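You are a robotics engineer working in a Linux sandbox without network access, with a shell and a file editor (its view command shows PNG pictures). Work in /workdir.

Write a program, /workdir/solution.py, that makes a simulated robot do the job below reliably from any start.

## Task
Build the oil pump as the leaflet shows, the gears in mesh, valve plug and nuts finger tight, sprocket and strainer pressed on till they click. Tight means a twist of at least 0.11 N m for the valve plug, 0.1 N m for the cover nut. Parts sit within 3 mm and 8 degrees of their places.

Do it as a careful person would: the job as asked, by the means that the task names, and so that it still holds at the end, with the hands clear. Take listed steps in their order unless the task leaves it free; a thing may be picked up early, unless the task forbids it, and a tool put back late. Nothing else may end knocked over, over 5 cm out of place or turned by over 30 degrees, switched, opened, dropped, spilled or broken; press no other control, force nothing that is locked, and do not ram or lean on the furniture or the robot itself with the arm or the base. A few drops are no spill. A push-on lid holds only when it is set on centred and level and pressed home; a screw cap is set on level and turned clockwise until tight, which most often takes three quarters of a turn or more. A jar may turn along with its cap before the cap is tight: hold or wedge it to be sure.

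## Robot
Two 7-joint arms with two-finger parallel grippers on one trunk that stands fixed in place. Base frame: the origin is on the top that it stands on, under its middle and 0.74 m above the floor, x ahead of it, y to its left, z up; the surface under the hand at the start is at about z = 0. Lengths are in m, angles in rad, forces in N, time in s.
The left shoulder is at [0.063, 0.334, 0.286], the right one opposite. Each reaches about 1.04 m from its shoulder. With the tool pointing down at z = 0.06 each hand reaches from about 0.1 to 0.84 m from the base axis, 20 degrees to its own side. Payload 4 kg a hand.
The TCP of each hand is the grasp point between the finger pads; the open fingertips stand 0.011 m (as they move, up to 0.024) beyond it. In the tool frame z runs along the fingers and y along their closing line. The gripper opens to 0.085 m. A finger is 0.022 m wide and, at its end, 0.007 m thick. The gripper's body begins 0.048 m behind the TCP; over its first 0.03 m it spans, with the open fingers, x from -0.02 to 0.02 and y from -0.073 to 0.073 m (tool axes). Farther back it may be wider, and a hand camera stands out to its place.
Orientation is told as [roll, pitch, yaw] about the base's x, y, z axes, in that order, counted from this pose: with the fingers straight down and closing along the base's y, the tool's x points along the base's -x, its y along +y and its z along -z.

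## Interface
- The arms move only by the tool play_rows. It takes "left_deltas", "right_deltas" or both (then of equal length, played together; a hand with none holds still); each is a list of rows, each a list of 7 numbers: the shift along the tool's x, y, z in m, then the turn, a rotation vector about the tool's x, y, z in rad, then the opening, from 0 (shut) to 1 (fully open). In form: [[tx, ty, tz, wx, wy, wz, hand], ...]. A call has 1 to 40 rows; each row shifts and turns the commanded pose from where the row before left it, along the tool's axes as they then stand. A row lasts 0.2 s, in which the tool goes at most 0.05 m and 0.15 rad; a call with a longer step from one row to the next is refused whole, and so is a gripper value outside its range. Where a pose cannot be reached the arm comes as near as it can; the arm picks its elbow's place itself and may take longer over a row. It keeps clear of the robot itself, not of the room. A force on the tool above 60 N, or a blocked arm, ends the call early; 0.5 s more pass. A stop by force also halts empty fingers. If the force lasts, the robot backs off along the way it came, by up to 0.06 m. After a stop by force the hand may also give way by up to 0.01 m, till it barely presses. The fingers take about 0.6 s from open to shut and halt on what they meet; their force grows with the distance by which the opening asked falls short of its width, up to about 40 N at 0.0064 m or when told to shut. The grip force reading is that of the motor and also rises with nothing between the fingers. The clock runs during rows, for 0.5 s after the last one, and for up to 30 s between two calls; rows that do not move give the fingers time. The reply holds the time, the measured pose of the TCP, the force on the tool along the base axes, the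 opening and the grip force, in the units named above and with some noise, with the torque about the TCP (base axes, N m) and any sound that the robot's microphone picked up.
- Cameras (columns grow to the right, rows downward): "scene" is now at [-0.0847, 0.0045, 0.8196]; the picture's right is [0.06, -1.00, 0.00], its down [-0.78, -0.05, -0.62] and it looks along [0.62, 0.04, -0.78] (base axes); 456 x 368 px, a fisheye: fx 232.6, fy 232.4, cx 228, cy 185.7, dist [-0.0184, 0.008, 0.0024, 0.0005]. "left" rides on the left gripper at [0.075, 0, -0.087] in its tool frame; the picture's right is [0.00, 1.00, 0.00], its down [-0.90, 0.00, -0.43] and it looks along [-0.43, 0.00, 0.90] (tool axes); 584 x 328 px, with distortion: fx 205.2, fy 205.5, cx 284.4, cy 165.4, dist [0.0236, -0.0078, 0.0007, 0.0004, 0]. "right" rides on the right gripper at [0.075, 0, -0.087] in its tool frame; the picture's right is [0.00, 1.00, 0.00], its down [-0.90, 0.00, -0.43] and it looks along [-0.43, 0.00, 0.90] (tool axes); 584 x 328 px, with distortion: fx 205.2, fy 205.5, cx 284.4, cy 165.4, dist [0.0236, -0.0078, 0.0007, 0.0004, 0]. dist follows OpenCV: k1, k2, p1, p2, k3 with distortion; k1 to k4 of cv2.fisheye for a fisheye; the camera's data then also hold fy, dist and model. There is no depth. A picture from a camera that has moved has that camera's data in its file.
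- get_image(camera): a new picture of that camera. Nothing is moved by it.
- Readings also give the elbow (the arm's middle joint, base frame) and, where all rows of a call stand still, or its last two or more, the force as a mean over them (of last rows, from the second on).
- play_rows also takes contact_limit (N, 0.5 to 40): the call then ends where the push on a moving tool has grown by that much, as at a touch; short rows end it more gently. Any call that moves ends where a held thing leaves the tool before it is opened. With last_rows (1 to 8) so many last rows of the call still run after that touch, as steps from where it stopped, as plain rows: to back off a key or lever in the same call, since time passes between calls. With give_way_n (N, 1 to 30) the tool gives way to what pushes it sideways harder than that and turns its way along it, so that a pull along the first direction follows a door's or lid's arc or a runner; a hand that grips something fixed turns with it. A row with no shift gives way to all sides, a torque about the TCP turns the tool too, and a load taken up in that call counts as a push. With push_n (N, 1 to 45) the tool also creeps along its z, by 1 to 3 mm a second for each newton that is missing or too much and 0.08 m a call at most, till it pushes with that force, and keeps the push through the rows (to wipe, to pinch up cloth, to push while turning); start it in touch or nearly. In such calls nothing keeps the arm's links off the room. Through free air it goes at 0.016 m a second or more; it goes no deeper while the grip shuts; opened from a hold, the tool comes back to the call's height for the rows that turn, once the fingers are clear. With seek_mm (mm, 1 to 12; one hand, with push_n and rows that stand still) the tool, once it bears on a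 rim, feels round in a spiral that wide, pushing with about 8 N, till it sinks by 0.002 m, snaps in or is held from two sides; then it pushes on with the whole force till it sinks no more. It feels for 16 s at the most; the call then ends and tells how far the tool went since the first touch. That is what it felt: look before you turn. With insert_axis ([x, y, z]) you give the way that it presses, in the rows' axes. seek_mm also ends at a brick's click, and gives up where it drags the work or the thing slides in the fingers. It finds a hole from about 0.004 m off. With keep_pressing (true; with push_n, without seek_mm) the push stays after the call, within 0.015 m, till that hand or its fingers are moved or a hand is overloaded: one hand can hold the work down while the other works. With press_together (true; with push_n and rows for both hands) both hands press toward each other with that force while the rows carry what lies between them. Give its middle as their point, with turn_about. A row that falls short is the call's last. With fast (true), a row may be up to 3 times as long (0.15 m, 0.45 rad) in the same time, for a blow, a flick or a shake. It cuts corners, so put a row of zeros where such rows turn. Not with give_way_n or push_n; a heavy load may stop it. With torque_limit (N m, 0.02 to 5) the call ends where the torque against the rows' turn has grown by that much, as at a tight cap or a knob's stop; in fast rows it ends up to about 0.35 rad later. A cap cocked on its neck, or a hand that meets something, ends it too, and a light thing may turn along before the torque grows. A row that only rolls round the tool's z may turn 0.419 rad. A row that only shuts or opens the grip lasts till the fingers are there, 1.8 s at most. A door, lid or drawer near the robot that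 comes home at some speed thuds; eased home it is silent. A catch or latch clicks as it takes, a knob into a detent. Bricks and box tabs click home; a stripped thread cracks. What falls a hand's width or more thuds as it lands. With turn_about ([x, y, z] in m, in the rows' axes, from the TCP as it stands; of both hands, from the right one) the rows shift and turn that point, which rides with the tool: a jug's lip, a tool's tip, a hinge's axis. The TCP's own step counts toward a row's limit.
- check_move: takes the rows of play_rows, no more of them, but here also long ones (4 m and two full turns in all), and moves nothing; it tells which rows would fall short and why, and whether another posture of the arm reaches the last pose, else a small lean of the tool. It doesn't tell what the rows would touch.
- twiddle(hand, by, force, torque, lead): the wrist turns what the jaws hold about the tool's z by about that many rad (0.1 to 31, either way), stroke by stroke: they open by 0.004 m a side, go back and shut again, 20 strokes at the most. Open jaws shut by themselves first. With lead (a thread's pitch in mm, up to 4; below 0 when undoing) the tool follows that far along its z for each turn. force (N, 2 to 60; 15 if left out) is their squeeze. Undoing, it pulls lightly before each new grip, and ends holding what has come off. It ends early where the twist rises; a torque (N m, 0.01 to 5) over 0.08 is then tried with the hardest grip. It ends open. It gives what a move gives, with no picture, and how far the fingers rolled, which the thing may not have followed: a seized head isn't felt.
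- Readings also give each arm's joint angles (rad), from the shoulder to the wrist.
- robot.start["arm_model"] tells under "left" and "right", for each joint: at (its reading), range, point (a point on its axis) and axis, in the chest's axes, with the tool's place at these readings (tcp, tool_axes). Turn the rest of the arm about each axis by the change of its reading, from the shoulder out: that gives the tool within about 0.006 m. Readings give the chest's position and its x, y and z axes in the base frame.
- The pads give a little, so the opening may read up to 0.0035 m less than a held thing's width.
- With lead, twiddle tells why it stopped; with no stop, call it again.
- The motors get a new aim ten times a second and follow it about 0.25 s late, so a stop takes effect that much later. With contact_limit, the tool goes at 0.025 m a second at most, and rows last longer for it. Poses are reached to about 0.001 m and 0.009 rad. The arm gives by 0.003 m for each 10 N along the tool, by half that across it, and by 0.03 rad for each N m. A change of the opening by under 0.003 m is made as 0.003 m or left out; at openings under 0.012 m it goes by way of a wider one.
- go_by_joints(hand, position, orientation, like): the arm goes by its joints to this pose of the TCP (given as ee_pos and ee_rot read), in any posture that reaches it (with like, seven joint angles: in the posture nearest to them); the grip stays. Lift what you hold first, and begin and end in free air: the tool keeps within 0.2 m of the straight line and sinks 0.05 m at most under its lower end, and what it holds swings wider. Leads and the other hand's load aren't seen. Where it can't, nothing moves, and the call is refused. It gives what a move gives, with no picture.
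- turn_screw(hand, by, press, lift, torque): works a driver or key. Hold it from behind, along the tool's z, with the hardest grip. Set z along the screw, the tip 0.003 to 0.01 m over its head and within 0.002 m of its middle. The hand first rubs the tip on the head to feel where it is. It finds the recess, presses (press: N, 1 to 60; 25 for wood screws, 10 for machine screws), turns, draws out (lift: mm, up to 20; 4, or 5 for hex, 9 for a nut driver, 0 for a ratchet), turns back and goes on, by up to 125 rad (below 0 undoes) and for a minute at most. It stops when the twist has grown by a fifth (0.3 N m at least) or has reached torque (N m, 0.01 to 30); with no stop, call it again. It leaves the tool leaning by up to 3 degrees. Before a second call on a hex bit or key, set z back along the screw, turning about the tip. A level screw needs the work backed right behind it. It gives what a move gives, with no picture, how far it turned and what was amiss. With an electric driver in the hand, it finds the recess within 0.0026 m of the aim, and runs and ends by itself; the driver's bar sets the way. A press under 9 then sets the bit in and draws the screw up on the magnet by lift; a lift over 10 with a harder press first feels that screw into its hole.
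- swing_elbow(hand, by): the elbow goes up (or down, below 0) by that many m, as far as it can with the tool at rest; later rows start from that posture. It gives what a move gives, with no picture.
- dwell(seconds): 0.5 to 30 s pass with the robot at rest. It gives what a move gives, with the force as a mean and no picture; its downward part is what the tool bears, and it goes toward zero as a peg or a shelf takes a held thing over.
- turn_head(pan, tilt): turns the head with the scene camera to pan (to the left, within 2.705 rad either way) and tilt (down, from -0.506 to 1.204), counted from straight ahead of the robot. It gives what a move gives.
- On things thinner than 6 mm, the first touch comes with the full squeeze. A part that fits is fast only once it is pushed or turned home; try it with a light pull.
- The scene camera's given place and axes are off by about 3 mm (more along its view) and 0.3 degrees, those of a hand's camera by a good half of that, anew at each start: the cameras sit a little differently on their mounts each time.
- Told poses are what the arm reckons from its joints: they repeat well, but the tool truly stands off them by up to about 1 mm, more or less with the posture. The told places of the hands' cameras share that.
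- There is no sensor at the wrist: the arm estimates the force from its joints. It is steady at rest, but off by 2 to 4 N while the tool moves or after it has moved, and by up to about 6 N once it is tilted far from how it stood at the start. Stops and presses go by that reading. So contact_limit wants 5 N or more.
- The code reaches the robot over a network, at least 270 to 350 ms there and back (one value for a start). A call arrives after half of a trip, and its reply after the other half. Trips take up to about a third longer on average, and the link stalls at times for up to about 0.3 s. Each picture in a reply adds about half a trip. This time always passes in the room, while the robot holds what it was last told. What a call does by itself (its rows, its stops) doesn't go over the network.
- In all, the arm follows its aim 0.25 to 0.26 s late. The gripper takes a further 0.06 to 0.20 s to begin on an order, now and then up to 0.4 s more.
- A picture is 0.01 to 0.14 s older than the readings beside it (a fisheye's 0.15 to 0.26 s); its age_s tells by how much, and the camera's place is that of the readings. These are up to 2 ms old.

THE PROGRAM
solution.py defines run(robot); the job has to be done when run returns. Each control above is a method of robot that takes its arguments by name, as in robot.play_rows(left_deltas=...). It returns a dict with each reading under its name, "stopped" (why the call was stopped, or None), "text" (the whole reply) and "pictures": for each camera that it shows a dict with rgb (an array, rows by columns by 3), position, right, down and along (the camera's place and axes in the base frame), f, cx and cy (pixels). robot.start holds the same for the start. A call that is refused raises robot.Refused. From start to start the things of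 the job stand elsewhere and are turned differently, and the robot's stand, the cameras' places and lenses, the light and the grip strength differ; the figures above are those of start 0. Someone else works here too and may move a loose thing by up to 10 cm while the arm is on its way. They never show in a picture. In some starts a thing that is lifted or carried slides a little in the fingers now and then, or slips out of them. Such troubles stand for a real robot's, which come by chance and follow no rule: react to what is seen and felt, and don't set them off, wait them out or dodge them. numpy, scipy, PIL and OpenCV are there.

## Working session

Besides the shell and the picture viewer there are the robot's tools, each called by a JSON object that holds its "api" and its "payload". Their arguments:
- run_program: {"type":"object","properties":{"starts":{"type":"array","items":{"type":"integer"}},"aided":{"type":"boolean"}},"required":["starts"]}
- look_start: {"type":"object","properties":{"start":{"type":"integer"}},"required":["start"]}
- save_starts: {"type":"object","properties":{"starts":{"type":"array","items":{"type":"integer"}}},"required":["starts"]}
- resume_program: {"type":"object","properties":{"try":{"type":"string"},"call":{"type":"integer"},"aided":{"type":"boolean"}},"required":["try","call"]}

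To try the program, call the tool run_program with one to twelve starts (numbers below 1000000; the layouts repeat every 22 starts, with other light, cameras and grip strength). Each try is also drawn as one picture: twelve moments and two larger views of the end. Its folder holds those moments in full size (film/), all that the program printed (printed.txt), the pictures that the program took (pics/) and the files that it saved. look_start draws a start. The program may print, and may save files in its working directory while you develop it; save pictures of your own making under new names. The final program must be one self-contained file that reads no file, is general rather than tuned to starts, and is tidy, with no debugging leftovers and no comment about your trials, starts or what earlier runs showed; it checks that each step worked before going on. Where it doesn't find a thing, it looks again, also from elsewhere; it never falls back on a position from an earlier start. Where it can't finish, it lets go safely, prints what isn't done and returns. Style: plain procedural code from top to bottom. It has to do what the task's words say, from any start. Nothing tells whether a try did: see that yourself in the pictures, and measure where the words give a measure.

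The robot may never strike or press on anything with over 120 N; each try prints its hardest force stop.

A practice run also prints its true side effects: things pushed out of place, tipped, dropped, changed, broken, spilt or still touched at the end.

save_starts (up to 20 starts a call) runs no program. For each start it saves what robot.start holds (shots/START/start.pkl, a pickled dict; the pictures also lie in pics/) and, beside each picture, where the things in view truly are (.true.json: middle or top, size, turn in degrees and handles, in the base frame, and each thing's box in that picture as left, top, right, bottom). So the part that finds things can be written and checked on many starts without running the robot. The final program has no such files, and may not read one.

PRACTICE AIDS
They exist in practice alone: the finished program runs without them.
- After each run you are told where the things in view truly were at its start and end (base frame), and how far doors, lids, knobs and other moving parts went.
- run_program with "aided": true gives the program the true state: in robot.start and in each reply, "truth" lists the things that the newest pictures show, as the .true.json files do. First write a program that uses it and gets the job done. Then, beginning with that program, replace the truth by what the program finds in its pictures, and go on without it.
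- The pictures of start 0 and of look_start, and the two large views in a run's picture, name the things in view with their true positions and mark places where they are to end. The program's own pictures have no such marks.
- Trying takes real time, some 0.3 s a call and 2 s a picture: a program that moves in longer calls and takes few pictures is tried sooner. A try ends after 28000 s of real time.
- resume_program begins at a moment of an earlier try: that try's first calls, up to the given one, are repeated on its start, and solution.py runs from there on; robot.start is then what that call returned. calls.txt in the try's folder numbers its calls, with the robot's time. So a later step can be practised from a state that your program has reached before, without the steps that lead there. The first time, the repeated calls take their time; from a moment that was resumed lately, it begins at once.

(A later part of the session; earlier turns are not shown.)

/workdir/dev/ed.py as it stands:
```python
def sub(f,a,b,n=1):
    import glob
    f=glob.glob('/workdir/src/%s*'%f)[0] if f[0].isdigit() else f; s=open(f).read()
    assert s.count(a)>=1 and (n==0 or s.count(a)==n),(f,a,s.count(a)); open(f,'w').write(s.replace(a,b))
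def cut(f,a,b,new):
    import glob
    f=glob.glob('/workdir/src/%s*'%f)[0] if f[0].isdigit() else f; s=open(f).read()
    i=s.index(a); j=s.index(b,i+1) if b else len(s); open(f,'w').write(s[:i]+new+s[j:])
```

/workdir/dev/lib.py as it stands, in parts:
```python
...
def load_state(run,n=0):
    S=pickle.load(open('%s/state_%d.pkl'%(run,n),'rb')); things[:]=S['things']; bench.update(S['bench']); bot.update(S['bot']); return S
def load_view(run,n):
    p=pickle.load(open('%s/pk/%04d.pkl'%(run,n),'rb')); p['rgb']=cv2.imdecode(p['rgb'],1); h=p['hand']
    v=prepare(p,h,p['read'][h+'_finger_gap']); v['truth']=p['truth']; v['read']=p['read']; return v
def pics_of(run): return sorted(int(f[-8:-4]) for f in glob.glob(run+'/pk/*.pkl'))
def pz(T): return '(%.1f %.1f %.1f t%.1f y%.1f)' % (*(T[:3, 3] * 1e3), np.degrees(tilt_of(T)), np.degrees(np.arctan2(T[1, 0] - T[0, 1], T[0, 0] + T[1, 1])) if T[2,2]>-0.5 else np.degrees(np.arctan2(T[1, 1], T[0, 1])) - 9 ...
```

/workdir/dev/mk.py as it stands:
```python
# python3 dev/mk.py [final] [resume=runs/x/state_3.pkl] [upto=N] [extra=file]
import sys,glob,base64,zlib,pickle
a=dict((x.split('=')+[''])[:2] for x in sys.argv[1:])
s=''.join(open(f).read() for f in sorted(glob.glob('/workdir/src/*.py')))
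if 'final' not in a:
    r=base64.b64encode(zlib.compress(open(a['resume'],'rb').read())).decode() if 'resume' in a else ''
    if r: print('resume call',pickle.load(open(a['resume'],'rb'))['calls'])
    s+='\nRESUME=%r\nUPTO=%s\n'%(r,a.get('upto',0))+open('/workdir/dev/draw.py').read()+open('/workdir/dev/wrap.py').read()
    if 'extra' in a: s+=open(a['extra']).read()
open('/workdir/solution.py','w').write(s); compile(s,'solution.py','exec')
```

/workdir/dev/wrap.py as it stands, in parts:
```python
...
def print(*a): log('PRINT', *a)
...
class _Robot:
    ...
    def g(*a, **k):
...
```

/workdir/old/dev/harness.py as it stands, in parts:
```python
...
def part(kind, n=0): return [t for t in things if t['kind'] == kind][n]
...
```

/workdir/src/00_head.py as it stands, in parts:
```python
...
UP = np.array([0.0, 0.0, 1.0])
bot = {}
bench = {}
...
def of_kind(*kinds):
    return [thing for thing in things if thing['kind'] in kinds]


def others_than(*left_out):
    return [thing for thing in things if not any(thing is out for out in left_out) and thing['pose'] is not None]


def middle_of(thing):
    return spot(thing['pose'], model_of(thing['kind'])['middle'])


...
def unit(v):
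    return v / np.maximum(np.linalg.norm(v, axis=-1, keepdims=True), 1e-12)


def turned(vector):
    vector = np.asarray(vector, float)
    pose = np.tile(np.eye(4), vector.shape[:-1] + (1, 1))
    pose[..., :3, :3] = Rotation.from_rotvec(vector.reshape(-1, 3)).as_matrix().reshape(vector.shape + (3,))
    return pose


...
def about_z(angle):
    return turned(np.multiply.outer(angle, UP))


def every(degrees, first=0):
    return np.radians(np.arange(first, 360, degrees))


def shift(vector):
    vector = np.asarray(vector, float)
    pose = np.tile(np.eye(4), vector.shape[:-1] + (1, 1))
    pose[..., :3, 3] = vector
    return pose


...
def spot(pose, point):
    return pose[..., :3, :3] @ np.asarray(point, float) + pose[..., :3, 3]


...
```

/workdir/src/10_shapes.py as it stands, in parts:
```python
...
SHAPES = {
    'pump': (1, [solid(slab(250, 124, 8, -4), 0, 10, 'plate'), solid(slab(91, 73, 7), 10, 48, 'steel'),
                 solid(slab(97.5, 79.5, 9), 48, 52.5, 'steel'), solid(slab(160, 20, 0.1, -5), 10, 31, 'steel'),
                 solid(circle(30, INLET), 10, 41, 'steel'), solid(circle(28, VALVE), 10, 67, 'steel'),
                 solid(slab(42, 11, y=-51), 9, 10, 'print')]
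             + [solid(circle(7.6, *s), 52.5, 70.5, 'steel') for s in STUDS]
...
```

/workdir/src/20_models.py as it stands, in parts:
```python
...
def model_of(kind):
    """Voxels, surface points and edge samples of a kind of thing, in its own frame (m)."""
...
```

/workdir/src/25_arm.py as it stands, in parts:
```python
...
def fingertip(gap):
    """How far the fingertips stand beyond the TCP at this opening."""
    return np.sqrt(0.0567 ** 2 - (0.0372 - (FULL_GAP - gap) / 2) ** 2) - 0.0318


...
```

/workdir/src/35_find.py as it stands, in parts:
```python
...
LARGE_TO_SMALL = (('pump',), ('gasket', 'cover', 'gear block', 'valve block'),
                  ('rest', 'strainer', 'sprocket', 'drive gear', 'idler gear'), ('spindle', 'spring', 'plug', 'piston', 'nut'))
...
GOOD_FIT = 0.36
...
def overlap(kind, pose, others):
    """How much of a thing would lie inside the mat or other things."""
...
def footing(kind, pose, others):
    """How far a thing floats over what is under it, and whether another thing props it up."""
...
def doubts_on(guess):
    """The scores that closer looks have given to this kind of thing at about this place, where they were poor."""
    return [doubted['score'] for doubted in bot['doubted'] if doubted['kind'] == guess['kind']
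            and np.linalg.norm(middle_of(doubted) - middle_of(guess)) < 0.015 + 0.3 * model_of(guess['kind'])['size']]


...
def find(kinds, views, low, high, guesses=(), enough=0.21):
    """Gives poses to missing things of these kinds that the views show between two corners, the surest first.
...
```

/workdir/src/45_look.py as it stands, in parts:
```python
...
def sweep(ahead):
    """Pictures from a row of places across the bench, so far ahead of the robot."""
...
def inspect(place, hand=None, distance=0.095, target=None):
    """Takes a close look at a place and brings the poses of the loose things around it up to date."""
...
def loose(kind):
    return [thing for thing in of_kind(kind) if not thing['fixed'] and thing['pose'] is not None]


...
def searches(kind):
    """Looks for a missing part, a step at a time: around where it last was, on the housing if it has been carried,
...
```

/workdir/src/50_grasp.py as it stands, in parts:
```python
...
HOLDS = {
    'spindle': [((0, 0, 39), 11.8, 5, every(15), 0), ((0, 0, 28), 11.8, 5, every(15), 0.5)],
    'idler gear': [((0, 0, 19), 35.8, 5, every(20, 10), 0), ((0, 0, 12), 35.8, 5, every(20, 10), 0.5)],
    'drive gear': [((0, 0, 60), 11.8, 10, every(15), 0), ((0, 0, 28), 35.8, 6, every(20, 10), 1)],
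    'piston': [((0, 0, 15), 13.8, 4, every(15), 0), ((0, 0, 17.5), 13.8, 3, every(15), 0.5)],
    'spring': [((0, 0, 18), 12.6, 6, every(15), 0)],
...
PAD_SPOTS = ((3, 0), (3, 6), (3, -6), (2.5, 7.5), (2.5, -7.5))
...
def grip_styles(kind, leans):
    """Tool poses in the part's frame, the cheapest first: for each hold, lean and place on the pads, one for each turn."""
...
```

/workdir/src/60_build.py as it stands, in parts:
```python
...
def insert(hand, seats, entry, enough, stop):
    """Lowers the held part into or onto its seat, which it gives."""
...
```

View /workdir/dev/v.png

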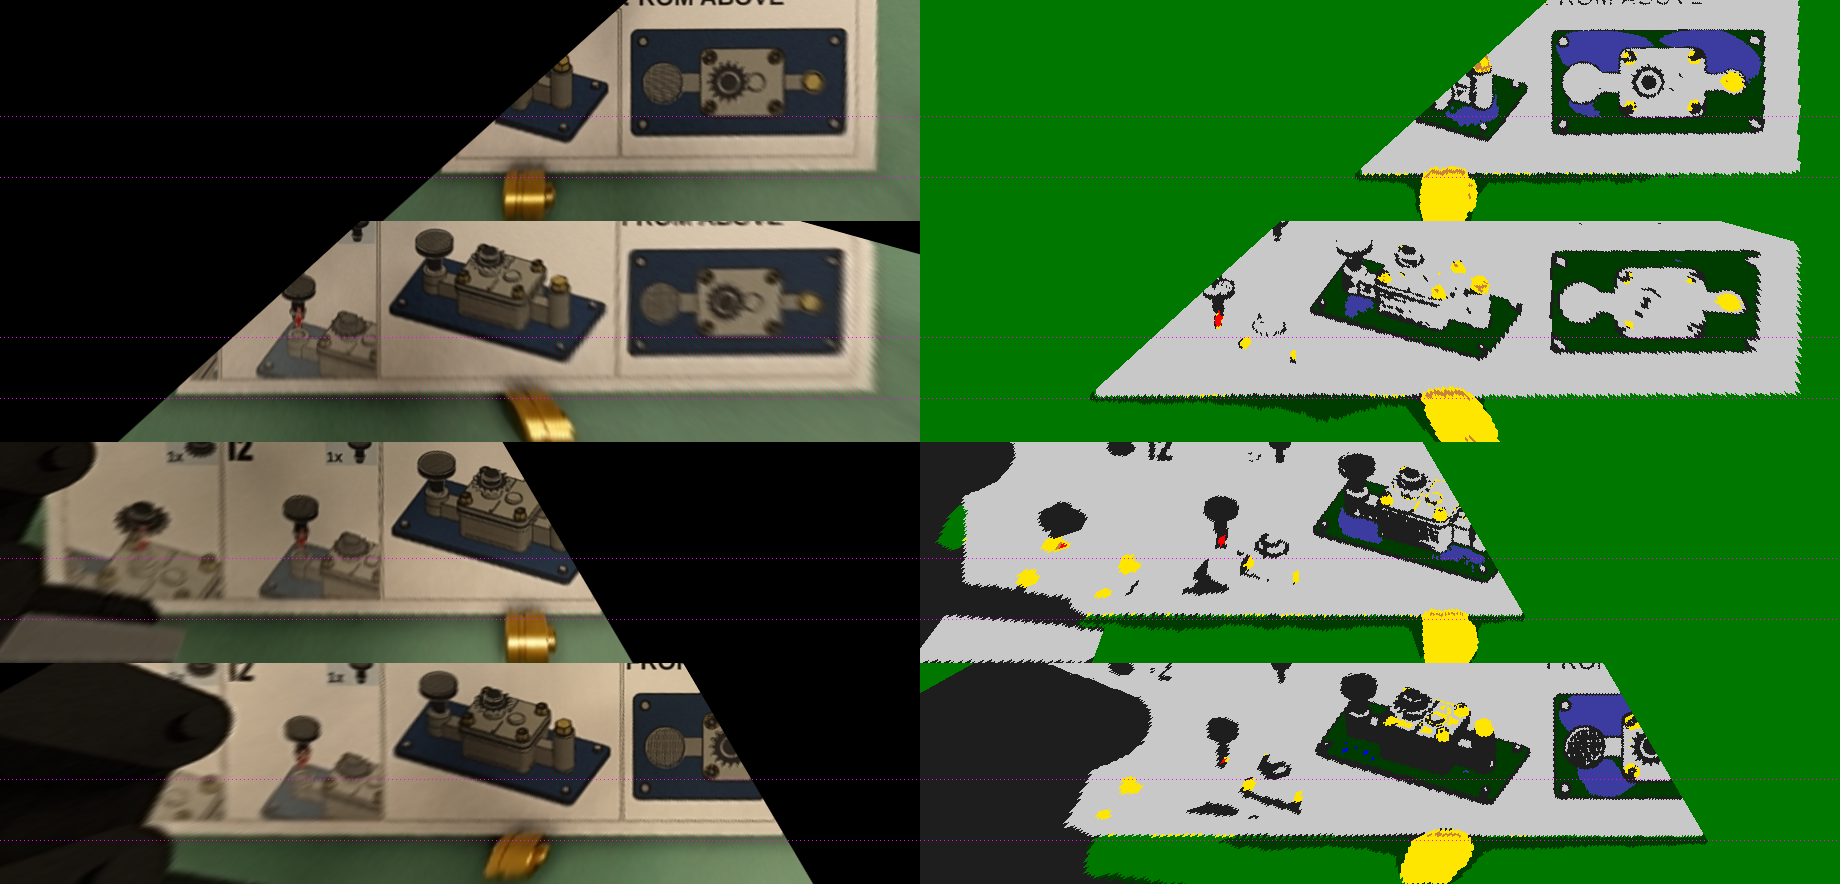

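```bash
cd /workdir && cat > /tmp/e2.py <<'EOF'
import sys
sys.path.insert(0,'/workdir/dev')
from ed import sub,cut
sub('50',"""def pick_options(thing, style, points):""",'''def end_styles(kind):
    """Grips on the two ends of a rod, for when it has rolled up against something."""
    model = model_of(kind)
    width = np.ptp(model['edges'][:, 0, 2])
    turns = (about_z(every(15))[:, None] @ turned([np.pi / 2, 0, 0]) @ about_z(every(180))).reshape(-1, 4, 4)
    return [dict(grips=shift(model['middle']) @ turns @ shift([across / 1000, 0, reach / 1000 - fingertip(width)]),
                 width=width, round=True, cost=1 + 0.1 * abs(across)) for reach, across in PAD_SPOTS if kind in RODS]


def pick_options(thing, style, points):''')
sub('50',"""STRAINER_REST = 1.24""","""RODS = ('spindle', 'piston', 'spring')
STRAINER_REST = 1.24""")
sub('50',"""        tilt = angle * unit(grip[:3, 1] * [1, 1, 0])""","""        tilt = angle * unit(grip[:3, 1 if abs(grip[2, 1]) < 0.7 else 0] * [1, 1, 0])""")
sub('50',"""    for pose, style in itertools.product(poses, grip_styles(thing['kind'], np.arange(-10, 11) * 0.25)):""",
"""    styles = grip_styles(thing['kind'], np.arange(-10, 11) * 0.25) + end_styles(thing['kind'])
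    for pose, style in itertools.product(poses, styles):""")
sub('45',"""        yield find(SHAPES, sweep(ahead), bench['low'], bench['high'])
    places = [spot(pump, [x, y, 0.01]) for x in (-0.08, 0.08) for y in (-0.05, 0.05)]
    places += [thing['pose'][:3, 3] + [x, y, 0] for thing in of_kind('column') for x, y in ((-0.02, 0.09), (-0.02, -0.09))]
    places += [middle_of(thing) for thing in others_than() if not thing['fixed'] and model_of(thing['kind'])['size'] > 0.1]
""","""        views = sweep(ahead)
        for _ in range(3):
            yield find(SHAPES, views, bench['low'], bench['high'])
    places = [spot(pump, [x, y, 0.01]) for x in (-0.08, 0.08) for y in (-0.05, 0.05)]
    places += [middle_of(thing) for thing in others_than() if not thing['fixed'] and model_of(thing['kind'])['size'] > 0.1]
    places += [spot(of_kind('leaflet')[0]['pose'], [-0.15, y, 0.01]) for y in (-0.15, 0, 0.15)]
    places += [thing['pose'][:3, 3] + [x, y, 0] for thing in of_kind('column') for x, y in ((-0.02, 0.09), (-0.02, -0.09))]
""")
cut('45',"def hunt(kind):","        if any(trust_in",'''def confirm(thing):
    """Looks closely at an unsure find, and at any other that turns up in its stead. Places that prove empty are noted."""
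    for _ in range(3):
        if thing['pose'] is None or thing['score'] > 0.45 or doubts_on(thing):
            return
        guess = dict(kind=thing['kind'], pose=thing['pose'], score=0.2)
        inspect(middle_of(guess), target=thing)
        if thing['pose'] is not None and np.linalg.norm(middle_of(thing) - middle_of(guess)) < 0.03:
            return
        bot['doubted'].append(guess)


def hunt(kind):
    """Finds a missing part. One that fits poorly even from close by is only taken if no better one turns up."""
    poor = []
    for _ in searches(kind):
        for thing in loose(kind):
            confirm(thing)
''')
EOF
python3 /tmp/e2.py && sed -n '/^def searches/,$p' src/45_look.py && python3 dev/mk.py resume=/tmp/s129.pkl upto=4
```

```text
def searches(kind):
    """Looks for a missing part, a step at a time: around where it last was, on the housing if it has been carried,
    all over the bench, and close to what could hide it."""
    pump = of_kind('pump')[0]['pose']
    for thing in of_kind(kind):
        if thing['pose'] is None and thing.get('last') is not None:
            yield inspect(np.r_[np.clip(thing.pop('last')[:2], bench['low'] + 0.1, bench['high'] - 0.1), 0.0], distance=0.17)
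        if thing['pose'] is None and 'in_hand' in thing:
            yield inspect(spot(pump, 0.055 * UP))
    for ahead in (sweep_line(), 0.2, bench['low'][0] + 0.48):
        views = sweep(ahead)
        for _ in range(3):
            yield find(SHAPES, views, bench['low'], bench['high'])
    places = [spot(pump, [x, y, 0.01]) for x in (-0.08, 0.08) for y in (-0.05, 0.05)]
    places += [middle_of(thing) for thing in others_than() if not thing['fixed'] and model_of(thing['kind'])['size'] > 0.1]
    places += [spot(of_kind('leaflet')[0]['pose'], [-0.15, y, 0.01]) for y in (-0.15, 0, 0.15)]
    places += [thing['pose'][:3, 3] + [x, y, 0] for thing in of_kind('column') for x, y in ((-0.02, 0.09), (-0.02, -0.09))]
    for place in places:
        if lies_between(place, bench['low'], bench['high']):
            yield inspect(place)


def confirm(thing):
    """Looks closely at an unsure find, and at any other that turns up in its stead. Places that prove empty are noted."""
    for _ in range(3):
        if thing['pose'] is None or thing['score'] > 0.45 or doubts_on(thing):
            return
        guess = dict(kind=thing['kind'], pose=thing['pose'], score=0.2)
        inspect(middle_of(guess), target=thing)
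        if thing['pose'] is not None and np.linalg.norm(middle_of(thing) - middle_of(guess)) < 0.03:
            return
        bot['doubted'].append(guess)


def hunt(kind):
    """Finds a missing part. One that fits poorly even from close by is only taken if no better one turns up."""
    poor = []
    for _ in searches(kind):
        for thing in loose(kind):
            confirm(thing)
        if any(trust_in(thing) > GOOD_FIT for thing in loose(kind)):
            return
        for thing in loose(kind):
            poor.append(dict(kind=kind, pose=thing['pose'], score=trust_in(thing)))
            bot['doubted'].append(poor[-1])
            thing['pose'] = None
    if not poor:
        raise Stuck(f"the {kind} can't be found")
    next(thing for thing in of_kind(kind) if thing['pose'] is None).update(max(poor, key=trust_in))
resume call 152
```

{"api": "resume_program", "payload": {"try": "030_start129", "call": 152, "aided": true}}

```text
start 129: the program ran to its end; ended at 549 s after 110 calls; force stops 0; side effects: none; picture: runs/032_start129/film.png
truly, at the start (base frame, m): idler gear middle [0.451, -0.035, 0.012], turned 134.0 degrees; drive gear middle [0.34, 0.162, 0.037], turned -138.0 degrees; relief piston middle [0.385, -0.07, 0.012], turned 121.0 degrees; relief spring middle [0.439, -0.096, 0.012], turned 22.0 degrees; red gasket middle [0.358, 0.023, 0.017], turned -97.0 degrees; pump cover middle [0.451, -0.451, 0.021], turned -1.0 degrees; valve plug middle [0.423, -0.28, 0.011], turned 137.0 degrees; cover nut middle [0.296, -0.538, 0.005], turned -21.0 degrees; cover nut middle [0.398, -0.226, 0.005], turned 158.0 degrees; pickup strainer middle [0.131, 0.006, 0.016], turned -55.0 degrees; leaflet middle [0.617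, -0.151, 0.133], turned -94.0 degrees; gasket rest middle [0.358, 0.023, 0.008], turned -97.0 degrees; cover rest middle [0.442, -0.398, 0.008], turned -84.0 degrees; valve block middle [0.202, -0.449, 0.012], turned -94.0 degrees; gear block middle [0.257, 0.103, 0.008], turned -90.0 degrees
truly, at the end (base frame, m): drive gear middle [0.287, -0.146, 0.054], turned -164.0 degrees; relief piston middle [0.287, -0.244, 0.026], turned 84.0 degrees; relief spring middle [0.439, -0.096, 0.012], turned 22.0 degrees; red gasket middle [0.358, 0.023, 0.017], turned -97.0 degrees; pump cover middle [0.451, -0.451, 0.021], turned -1.0 degrees; valve plug middle [0.423, -0.28, 0.011], turned 137.0 degrees; cover nut middle [0.423, -0.237, 0.005], turned 118.0 degrees; pickup strainer middle [0.131, 0.006, 0.016], turned -55.0 degrees
clock 549 cpu 18 calls 262 placed 4 setbacks 0 Stopped: upto. Not done: spring, plug, gasket, cover, nut, nut, nut, nut, sprocket, strainer.
```

```bash
cd /workdir && grep -v "\. go_by\|\. play_r\|\. picture\|near \(pump\|spindle\|idler\|drive\)\|< look\|< inspect\|load_on\|is_doubt" runs/032_start129/log.txt | cut -c1-200 | head -70
```

```text
 152  320.9  PRINT The spindle is in place.
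 152  320.9  PRINT The idler gear is in place.
 152  320.9  PRINT The drive gear is in place.
 152  320.9  > fit_part piston (82.0000, 0, 15) 0.0520 0.0480 0.0430
 152  320.9   > hunt piston
 152  320.9    > inspect [ 0.299  -0.2311  0.    ]
 159  333.1        missing []
 159  333.1    > inspect [ 0.2435 -0.3745  0.0182]
 167  351.6        near valve block(202.4 -449.8 0.0 t0.0 y85.7) s0.67  true-est [-0.4  0.8  0. ] tilt 0/0
 167  351.6        missing ['piston']
 167  351.6    > inspect [ 0.2879 -0.1623  0.055 ]
 180  379.6        near nut(240.0 -185.5 10.6 t0.0 y-0.9) s0.56  true-est [-1.   0.5 -0.6] tilt 0/0
 180  379.6        missing []
 180  379.6    > inspect [ 0.4045 -0.2325  0.0221]
 186  389.7        near plug(423.8 -280.6 -0.5 t0.0 y15.1) s0.70  true-est [-0.8  0.6  0.6] tilt 0/0
 186  389.7        near nut(423.3 -236.7 0.0 t0.0 y-1.4) s0.69  true-est [-0.3 -0.3  0. ] tilt 0/0
 186  389.7        missing []
 186  389.7    > inspect [ 0.511  -0.18    0.0109]
 194  403.1        near piston(514.1 -166.3 7.9 t90.6 y-10.0) s0.37  true-est [-1.1  0.7 -0.8] tilt 90/91
 194  403.1        missing []
 194  403.1   < hunt = None [11.3s]
 194  403.1   > fetch piston <24>
 194  403.1    < plan_direct piston(514.1 -166.3 7.9 t90.6 y-10.0) s0.37 <24> = None [0.1s]
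 194  403.1    > inspect [ 0.5131 -0.1787  0.0078] None
 204  420.6        near piston(514.4 -166.0 7.5 t90.7 y-18.8) s0.37  true-est [-1.4  0.5 -0.4] tilt 90/91
 204  420.6        missing []
 204  420.6    < plan_direct piston(514.4 -166.0 7.5 t90.7 y-18.8) s0.37 <24> = None [0.0s]
 204  420.6    > move_aside piston(514.4 -166.0 7.5 t90.7 y-18.8) s0.37 <3>
 204  420.6     < plan_shift piston(514.4 -166.0 7.5 t90.7 y-18.8) s0.37 = plan[right c4.00 w23.0 gap37.0 (-12.7 19.5 12.5 t90.0 y-165.7)] [0.4s]
 204  420.6     > grasp piston(514.4 -166.0 7.5 t90.7 y-18.8) s0.37 plan[right c4.00 w23.0 gap37.0 (-12.7 19.5 12.5 t90.0 y-165.7)] <3>
 214  448.5      < note_grip piston(514.4 -165.9 7.5 t91.4 y-19.0) s0.37 {} = None [0.1s]
 214  448.5          in_hand (-8.0 12.5 22.0 t90.0 y165.9) -> (-8.0 12.4 22.0 t90.0 y165.9) shown (-8.0 12.3 22.0 t90.0 y165.9)  true-est [-1.4  0.7 -0.2] tilt 90/91
 215  450.8     < grasp = None [0.7s]
 215  450.8     > set_down right
 217  452.2      < has_slid piston(514.4 -165.9 7.5 t91.4 y-19.0) s0.37 {} = False [0.0s]
 217  452.2          in_hand (-8.0 12.4 22.0 t90.0 y165.9) -> (-8.0 12.4 22.0 t90.0 y165.9) shown (-8.0 12.3 22.0 t90.0 y165.9)  true-est [-0.8  1.  -0.2] tilt 90/91
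 220  465.1      > let_go right piston(514.4 -165.9 7.5 t91.4 y-19.0) s0.37
 222  467.8      < let_go = None [0.0s]
 222  467.8     < set_down = None [0.3s]
 222  467.8    < move_aside = None [1.4s]
 222  467.8    < plan_direct piston(477.1 11.1 6.9 t89.8 y-99.9) s0.37 <24> = plan[right c4.18 w13.8 gap27.8 (-4.6 18.2 31.7 t145.6 y-75.8)] [0.2s]
 222  467.8    > inspect [0.4647 0.0101 0.0069] right
 233  483.1        near piston(477.2 12.4 7.0 t90.3 y39.8) s0.44  true-est [-0.7  0.5  0.1] tilt 90/90
 233  483.1        near gasket(358.7 22.5 15.8 t0.5 y82.4) s0.75  true-est [-0.7  0.4  0.2] tilt 0/0
 233  483.1        missing []
 233  483.1    < plan_direct piston(477.2 12.4 7.0 t90.3 y39.8) s0.44 <24> = plan[right c4.19 w13.8 gap27.8 (15.4 -10.9 31.7 t145.6 y-215.3)] [0.1s]
 233  483.1    > grasp piston(477.2 12.4 7.0 t90.3 y39.8) s0.44 plan[right c4.19 w13.8 gap27.8 (15.4 -10.9 31.7 t145.6 y-215.3)] <3>
 242  505.2     < note_grip piston(477.0 12.7 6.4 t91.8 y40.0) s0.44 {} = None [0.1s]
 242  505.2         in_hand (2.8 -0.0 36.5 t145.5 y-210.2) -> (2.7 -0.0 36.4 t145.5 y-210.2) shown (2.4 -0.0 36.2 t145.5 y-210.2)  true-est [ 0.6 -0.6  1. ] tilt 90/92
 243  507.6    < grasp = None [0.6s]
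 243  507.6   < fetch = right [6.0s]
 243  507.6   > insert right <24> 0.0520 0.0480 0.0430
 243  507.6    > aim right <24> 0.0520 0.0430
 245  510.7     REFUSED go_by_joints it found no way there; nothing moved
 246  510.7     REFUSED go_by_joints it found no way there; nothing moved
 248  514.3     REFUSED go_by_joints it found no way there; nothing moved
 253  526.0     < has_slid piston(477.0 12.7 6.4 t91.8 y40.0) s0.44 {} = False [0.0s]
 253  526.0         in_hand (2.7 -0.0 36.4 t145.5 y-210.2) -> (2.7 -0.0 36.4 t145.5 y-210.2) shown (2.4 -0.0 36.2 t145.5 y-210.2)  true-est [0.3 0.5 0.2] tilt 2/0
 253  526.0    < aim = (287.8 -243.9 15.0 t0.0 y90.0) [0.4s]
 255  529.3   < insert = (287.8 -243.9 15.0 t0.0 y90.0) [0.4s]
 255  529.3   > let_go right piston(288.0 -244.5 78.4 t0.2 y90.0) s0.44
 257  532.4   < let_go = None [0.0s]
 257  532.4   > height_in_pump piston(287.5 -244.4 59.3 t0.2 y90.0) s0.44 (287.8 -243.9 15.0 t0.0 y90.0) right
 261  541.3    < shows_in_valve piston(287.8 -243.9 15.0 t0.0 y90.0) s0.44 right = True [0.2s]
 261  541.3        valve []
 261  541.3   < height_in_pump = 0 [0.2s]
 261  541.3        piston(287.8 -243.9 15.0 t0.0 y90.0) s0.44  true-est [-0.8 -0.1 -1.5] tilt 0/0
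 261  541.3  < fit_part = None [17.8s]
 261  541.3  PRINT The piston is in place.
 261  541.3  PRINT Stopped: upto. Not done: spring, plug, gasket, cover, nut, nut, nut, nut, sprocket, strainer.
```

```bash
cd /workdir && cat > dev/t29.py <<'EOF'
exec(open('/workdir/dev/lib.py').read())
import os
for run in sorted(glob.glob(sys.argv[1])):
    if not os.path.exists(run+'/state_0.pkl'): continue
    S=load_state(run); old=[dict(t) for t in things]
    V=[load_view(run,n) for n in pics_of(run)[1:] if n<=S['calls']]
    for t in things:
        if not t['fixed']: t['pose']=None
    t0=time.time(); find(SHAPES,V,bench['low'],bench['high'])
    msg=[]
    for a,b,tag in ((old,things,'lost'),(things,old,'new')):
        for t in a:
            if t['pose'] is not None and not t['fixed'] and not any(u['kind']==t['kind'] and u['pose'] is not None and np.linalg.norm(middle_of(u)-middle_of(t))<0.004 for u in b):
                msg.append('%s %s%s s%.2f'%(tag,t['kind'],pz(t['pose']),t['score']))
    print(run[-12:],'%.0fs'%(time.time()-t0),msg,'weak',[(t['kind'],round(float(t['score']),2)) for t in things if t['kind'] in HOLDS and t['pose'] is not None and t['score']<0.36],'none',[t['kind'] for t in things if t['pose'] is None],flush=True)
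EOF
(timeout 570 python3 dev/t29.py 'runs/030_*' > /tmp/a.txt 2>&1 &  timeout 570 python3 dev/t29.py 'runs/02[79]_*' > /tmp/b.txt 2>&1; wait); cat /tmp/a.txt /tmp/b.txt
```

```text
030_start110 57s [] weak [] none []
030_start125 48s ['new sprocket(299.3 -252.1 8.9 t15.5 y-7.3) s0.27'] weak [('sprocket', 0.27)] none []
030_start126 45s [] weak [] none []
030_start127 46s [] weak [] none []
030_start128 46s [] weak [] none []
030_start129 41s ['lost rest(338.1 24.7 0.0 t0.0 y83.2) s0.26', 'new rest(332.8 25.5 0.0 t0.0 y82.9) s0.26'] weak [('nut', 0.23)] none []
030_start130 43s ['lost rest(435.7 35.4 0.0 t0.0 y54.0) s0.24', 'new rest(440.0 32.3 0.0 t0.0 y53.9) s0.36'] weak [('nut', 0.36), ('sprocket', 0.34)] none []
030_start131 42s [] weak [] none []
027_start111 53s ['lost piston(272.1 -117.5 -1.0 t0.0 y-32.7) s0.49', 'new piston(165.8 -204.2 7.1 t90.6 y1.9) s0.45'] weak [] none []
027_start112 48s [] weak [('nut', 0.35)] none []
027_start113 44s [] weak [('nut', 0.25), ('sprocket', 0.32)] none []
027_start114 47s [] weak [] none ['rest']
027_start115 45s [] weak [] none []
027_start116 44s [] weak [] none []
029_start116 40s [] weak [] none []
029_start120 43s [] weak [] none []
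029_start121 35s [] weak [] none []
029_start122 34s [] weak [] none []
029_start123 34s [] weak [] none []
029_start124 35s ['lost nut(246.8 -96.3 9.8 t0.0 y-19.0) s0.53'] weak [] none ['nut']
```

```bash
cd /workdir && cat > /tmp/t30.py <<'EOF'
exec(open('/workdir/dev/lib.py').read())
run,kind=sys.argv[1:3]
S=load_state(run)
V=[load_view(run,n) for n in pics_of(run)[1:] if n<=S['calls']]
print('pump',pz(of_kind('pump')[0]['pose']))
print({(x['name'],tuple(x['centre']),x.get('tilt')) for v in V for x in v['truth'] or [] if kind in x['name']})
for t in things:
    if t['kind'] in LARGE_TO_SMALL[3]: t['pose']=None
_c=clashes
def clashes(g,o):
    r=_c(g,o)
    if g['kind'] in ('nut','plug','piston'): print(g['kind'],pz(g['pose']),'%.2f'%g['score'],r,'%.2f'%overlap(g['kind'],g['pose'],o))
    return r
find(SHAPES,V,bench['low'],bench['high'])
EOF
python3 /tmp/t30.py runs/027_start111 piston > /tmp/a.txt & python3 /tmp/t30.py runs/029_start124 nut > /tmp/b.txt; wait; cat /tmp/a.txt /tmp/b.txt
```

```text
pump (237.2 188.6 0.0 t0.0 y-90.0)
{('relief piston', (0.164, -0.217, 0.007), 90)}
nut (93.5 160.6 0.0 t0.0 y34.5) 0.70 False 0.00
nut (93.5 160.6 0.0 t0.0 y34.5) 0.70 True 0.63
nut (271.5 -119.5 0.0 t0.0 y27.6) 0.62 False 0.00
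plug (439.0 0.2 -0.5 t0.0 y24.0) 0.61 False 0.00
plug (439.0 0.2 -0.5 t0.0 y24.0) 0.61 True 0.88
plug (439.0 0.2 -0.5 t0.0 y24.0) 0.61 True 0.88
plug (439.0 0.2 -0.5 t0.0 y24.0) 0.61 True 0.88
plug (439.0 0.2 -0.5 t0.0 y24.0) 0.61 True 0.88
nut (90.4 248.4 0.0 t0.0 y-1.6) 0.61 False 0.00
plug (439.0 0.4 -0.5 t0.0 y23.7) 0.60 True 0.88
plug (439.0 0.4 -0.5 t0.0 y23.7) 0.60 True 0.88
plug (439.0 0.4 -0.5 t0.0 y23.7) 0.60 True 0.88
plug (439.0 0.4 -0.5 t0.0 y23.7) 0.60 True 0.88
nut (271.3 -119.4 0.0 t0.0 y26.4) 0.60 True 0.64
nut (90.3 248.5 0.0 t0.0 y-1.8) 0.58 True 0.63
nut (90.3 248.5 -0.0 t0.0 y-1.1) 0.58 True 0.63
nut (410.8 117.3 0.0 t0.0 y41.5) 0.57 False 0.00
nut (410.9 117.2 0.0 t0.0 y45.8) 0.57 True 0.66
piston (272.2 -117.8 -1.0 t0.0 y11.7) 0.50 True 0.19
piston (272.2 -117.8 -1.0 t0.0 y-19.5) 0.48 True 0.16
piston (165.8 -204.2 7.1 t90.6 y1.9) 0.45 False 0.00
piston (165.7 -204.1 6.9 t89.9 y48.6) 0.45 True 0.83
piston (165.7 -204.1 6.9 t89.7 y41.1) 0.45 True 0.85
nut (165.0 -212.7 -0.0 t0.0 y29.2) 0.36 True 0.66
piston (409.1 117.0 -1.0 t0.0 y-13.4) 0.33 True 0.18
nut (163.9 -218.8 0.0 t0.0 y16.4) 0.32 True 0.57
nut (164.0 -218.6 0.0 t0.0 y15.8) 0.32 True 0.57
piston (409.3 117.1 -1.0 t0.0 y-10.3) 0.32 True 0.19
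piston (95.5 162.5 -1.0 t0.0 y-19.9) 0.31 True 0.14
piston (95.8 162.6 -1.0 t0.0 y-39.6) 0.31 True 0.13
nut (439.8 0.3 0.0 t0.0 y41.3) 0.27 True 0.74
nut (439.7 0.8 0.0 t0.0 y42.3) 0.26 True 0.72
nut (436.6 -2.7 0.0 t0.0 y38.2) 0.26 True 0.56
nut (439.2 4.6 0.0 t0.0 y51.7) 0.25 True 0.51
piston (92.0 248.3 -1.0 t0.0 y-9.3) 0.25 True 0.17
plug (269.1 -116.3 -0.5 t0.0 y21.8) 0.25 True 0.07
piston (84.3 250.7 -3.5 t41.4 y31.8) 0.25 True 0.30
piston (453.3 -4.0 6.9 t89.7 y17.0) 0.24 True 0.54
piston (443.4 0.6 -1.0 t0.0 y11.5) 0.24 True 0.67
piston (443.3 0.6 -1.0 t0.0 y11.5) 0.23 True 0.67
piston (430.8 -0.8 6.9 t89.6 y-10.1) 0.23 True 0.56
nut (437.1 -1.2 8.7 t101.9 y81.4) 0.23 True 0.53
nut (439.2 5.4 8.6 t97.0 y-13.6) 0.23 True 0.23
piston (440.7 3.8 -1.0 t0.0 y0.6) 0.23 True 0.74
plug (267.3 -122.1 -1.5 t37.2 y55.8) 0.22 True 0.10
plug (158.2 -223.7 -6.2 t34.6 y-28.8) 0.22 True 0.52
nut (439.4 5.5 8.5 t96.6 y-16.3) 0.22 True 0.23
piston (439.2 8.8 7.0 t90.4 y2.3) 0.21 True 0.45
piston (439.1 9.0 7.0 t90.3 y5.0) 0.21 True 0.45
pump (287.0 -162.2 0.0 t0.0 y-90.0)
{('cover nut', (0.247, -0.096, 0.015), 0), ('cover nut', (0.419, -0.206, 0.005), 0), ('cover nut', (0.495, -0.359, 0.005), 0), ('cover nut', (0.23, -0.297, 0.007), 101)}
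nut (418.8 -205.9 0.0 t0.0 y41.6) 0.70 False 0.00
nut (418.8 -205.9 0.0 t0.0 y41.0) 0.70 True 0.63
plug (387.8 -286.1 -0.5 t0.0 y12.5) 0.70 False 0.00
plug (387.7 -286.1 -0.5 t0.0 y12.3) 0.70 True 0.88
plug (387.7 -286.1 -0.5 t0.0 y12.3) 0.70 True 0.88
plug (387.7 -286.1 -0.5 t0.0 y12.3) 0.70 True 0.88
plug (387.7 -286.1 -0.5 t0.0 y12.3) 0.70 True 0.88
plug (387.7 -286.1 -0.5 t0.0 y12.3) 0.70 True 0.88
plug (387.7 -286.1 -0.5 t0.0 y12.3) 0.70 True 0.88
plug (387.7 -286.1 -0.5 t0.0 y12.3) 0.70 True 0.88
nut (418.7 -206.0 -0.0 t0.0 y39.5) 0.67 True 0.64
piston (430.4 -142.2 -1.0 t0.0 y-46.5) 0.66 False 0.00
piston (430.4 -142.2 -1.0 t0.0 y-10.4) 0.66 True 0.85
piston (430.4 -142.2 -1.0 t0.0 y-20.4) 0.66 True 0.81
piston (247.4 -96.3 6.5 t0.0 y-14.8) 0.57 False 0.06
nut (247.0 -96.3 10.7 t0.0 y42.0) 0.53 True 0.68
nut (231.4 -292.0 8.6 t102.6 y-9.2) 0.52 False 0.00
nut (494.9 -358.7 -0.0 t0.0 y-9.7) 0.47 False 0.00
nut (494.7 -358.6 0.0 t0.0 y-11.8) 0.46 True 0.65
nut (494.7 -358.6 0.0 t0.0 y-11.9) 0.46 True 0.66
nut (494.7 -358.5 0.0 t0.0 y-12.8) 0.46 True 0.66
piston (422.6 -206.2 -3.9 t19.0 y13.1) 0.36 True 0.24
piston (420.1 -207.0 -5.6 t12.1 y-25.9) 0.36 True 0.33
piston (418.4 -207.6 -3.2 t13.6 y14.6) 0.35 True 0.19
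nut (433.0 -141.4 0.0 t0.0 y22.9) 0.34 True 0.43
nut (432.3 -141.1 0.0 t0.0 y31.5) 0.34 True 0.48
nut (431.1 -141.3 0.0 t0.0 y44.6) 0.32 True 0.62
piston (230.6 -289.2 -4.3 t24.4 y-67.6) 0.31 True 0.28
piston (230.3 -289.8 -3.6 t21.1 y-56.9) 0.31 True 0.26
piston (498.9 -360.3 -2.1 t42.5 y4.0) 0.28 True 0.22
piston (500.2 -361.3 -3.8 t42.1 y-11.6) 0.27 True 0.28
plug (429.2 -142.4 21.3 t180.0 y11.5) 0.26 True 0.41
piston (503.1 -364.7 -4.4 t42.8 y-2.2) 0.26 True 0.28
plug (429.4 -142.2 21.3 t180.0 y-7.7) 0.24 True 0.43
nut (385.8 -284.8 0.0 t0.0 y71.3) 0.23 True 0.60
nut (385.0 -283.3 10.0 t180.0 y-100.7) 0.23 True 0.42
nut (386.2 -283.8 0.0 t0.0 y11.1) 0.23 True 0.61
nut (387.4 -288.0 0.0 t0.0 y35.3) 0.23 True 0.62
piston (399.9 -283.6 7.1 t90.5 y-16.1) 0.22 True 0.65
piston (399.8 -284.3 6.9 t90.1 y18.0) 0.22 True 0.66
nut (388.3 -288.4 0.0 t0.0 y9.5) 0.22 True 0.55
```

```bash
cd /workdir && cat > /tmp/e3.py <<'EOF'
import sys
sys.path.insert(0,'/workdir/dev')
from ed import sub,cut
sub('35',"""    return shift(-footing(kind, pose, others)[0] * UP) @ pose
""","""    for _ in range(2):
        air = footing(kind, pose, others)[0]
        pose = shift(-air * UP) @ pose
        if air > -0.0065:
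            break
    return pose
""")
sub('35',"""            if guess['score'] > enough and not clashes(guess, others_than() + spare):
""","""            likelier = [other for other in spare if other['score'] > guess['score'] + 0.1]
            if guess['score'] > enough and not clashes(guess, others_than() + likelier):
""")
sub('35',"""                elif guess['score'] > GOOD_FIT:
                    spare.append(guess)""","""                else:
                    spare.append(guess)""")
EOF
python3 /tmp/e3.py; (timeout 570 python3 dev/t29.py 'runs/030_*' > /tmp/a.txt 2>&1 &  timeout 570 python3 dev/t29.py 'runs/02[79]_*' > /tmp/b.txt 2>&1; wait); cat /tmp/a.txt /tmp/b.txt
```

```text
030_start110 59s [] weak [] none []
030_start125 50s ['new sprocket(299.3 -252.1 8.9 t15.5 y-7.3) s0.27'] weak [('sprocket', 0.27)] none []
030_start126 48s [] weak [] none []
030_start127 43s [] weak [] none []
030_start128 45s [] weak [] none []
030_start129 44s ['lost rest(338.1 24.7 0.0 t0.0 y83.2) s0.26', 'new rest(332.8 25.5 0.0 t0.0 y82.9) s0.26'] weak [('nut', 0.22)] none []
030_start130 40s ['lost rest(435.7 35.4 0.0 t0.0 y54.0) s0.24', 'new rest(440.0 32.3 0.0 t0.0 y53.9) s0.36'] weak [('nut', 0.36), ('sprocket', 0.34)] none []
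030_start131 43s [] weak [] none []
027_start111 56s ['lost piston(272.1 -117.5 -1.0 t0.0 y-32.7) s0.49', 'new piston(165.8 -204.2 7.1 t90.6 y1.9) s0.45'] weak [] none []
027_start112 48s [] weak [('nut', 0.35)] none []
027_start113 48s [] weak [('nut', 0.25), ('sprocket', 0.32)] none []
027_start114 46s [] weak [] none ['rest']
027_start115 43s [] weak [] none []
027_start116 43s [] weak [] none []
029_start116 41s [] weak [] none []
029_start120 44s [] weak [] none []
029_start121 34s [] weak [] none []
029_start122 35s [] weak [] none []
029_start123 29s [] weak [] none []
029_start124 30s [] weak [] none []
```

```bash
cd /workdir && python3 dev/sum.py 030 | sed 's/ REFUSED go_by_joints it found no way there; nothing moved/R/g' | cut -c1-330 | grep -v start129; python3 dev/mk.py
```

```text
030_start110 1983.8s spin:h-0.5 | idle:h1.7 | driv:feel,feel,h2.1 | pist:{the piston slipped out of the fingers@161},hunt@162,v[],h0.0 | spri:v[],h0.0 | plug:h-0.8 | gask:h0.6 | cove:h-1.2 | nut:h-0.3 | nut:h0.9 | nut:down,h0.7 | nut:down,sus@506,slid@508,SLID@508[-1.4 -1. -3.3]t0/1,h0.9 | spro:snap,h1.8 | stra:snap,h0.7
030_start125 2201.4s spin:h-1.6 | idle:h-0.2 | driv:h0.3 | pist:v[],h0.0 | spri:v[],h0.0 | plug:down,!!213R,h-0.4 | gask:h-0.6 | cove:h-1.2 | nut:down,h-0.8 | nut:drag@405,drag@432,drag@448,down,h0.0 | nut:down,h-0.4 | nut:SLID@605[-0.9 0.2 0.6]t45/98,down,sus@608,slid@610,SLID@610[1.1 0.1 1.2]t45/58,h-1.0 | spro:snap,h0.6 | str
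030_start126 2066.0s spin:h-1.7 | idle:h0.1 | driv:h0.8 | pist:v[],h0.0 | spri:v[],h0.0 | plug:down,h-1.1 | gask:h-1.0 | cove:h-0.7 | nut:h-1.3 | nut:down,h-1.0 | nut:down,h-1.6 | nut:down,h-1.9 | spro:{the sprocket slipped out of the fingers@592},hunt@593,{the sprocket slipped out of the fingers@618},hunt@619,snap,h0.1 | stra:!
030_start127 1948.8s spin:h-1.3 | idle:h-0.4 | driv:h-0.0 | pist:v[],h0.0 | spri:{the spring is no longer where it was seen@192},{the spring isn't where it was@202},v[],h0.0 | plug:down,h-0.8 | gask:h-0.5 | cove:h-2.2 | nut:h-1.3 | nut:h-1.3 | nut:h-0.7 | nut:down,h-0.9 | spro:snap,h-0.2 | stra:!!605R,!!607R,snap,h0.7
030_start128 1966.6s spin:h-0.0 | idle:h0.0 | driv:h0.2 | pist:v[],h0.0 | spri:v[],h0.0 | plug:h-0.7 | gask:h-0.3 | cove:h-1.7 | nut:h-0.6 | nut:h-0.5 | nut:tight-17@380,tight-38@386,down,h-0.4 | nut:down,h-0.3 | spro:snap,h0.7 | stra:!!556R,!!575R,!!576R,!!578R,snap,h0.6
030_start130 1952.1s spin:sus@64,slid@66,SLID@66[-1.9 -6.2 -3.6]t1/25,feel,sus@74,slid@76,SLID@76[-2.9 -2.4 3.6]t17/6,feel,h-1.0 | idle:SLID@108[-0.5 1. -2.9]t1/0,h-0.4 | driv:h0.0 | pist:v[],h0.0 | spri:v[],h0.0 | plug:h-0.4 | gask:h-0.5 | cove:h-1.6 | nut:h-0.2 | nut:h-0.6 | nut:h-0.5 | nut:down,{the nut slipped out of the fin
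030_start131 1919.3s spin:h-0.4 | idle:h-0.5 | driv:h0.3 | pist:v[],h0.0 | spri:v[],h0.0 | plug:h-1.2 | gask:h-1.0 | cove:h-2.0 | nut:h-1.3 | nut:down,h-0.2 | nut:down,h-1.0 | nut:down,h-1.0 | spro:snap,h-0.1 | stra:down,SLID@608[-2.3 1. -0.9]t71/71,!!611R,!!612R,!!614R,snap,h0.0
```

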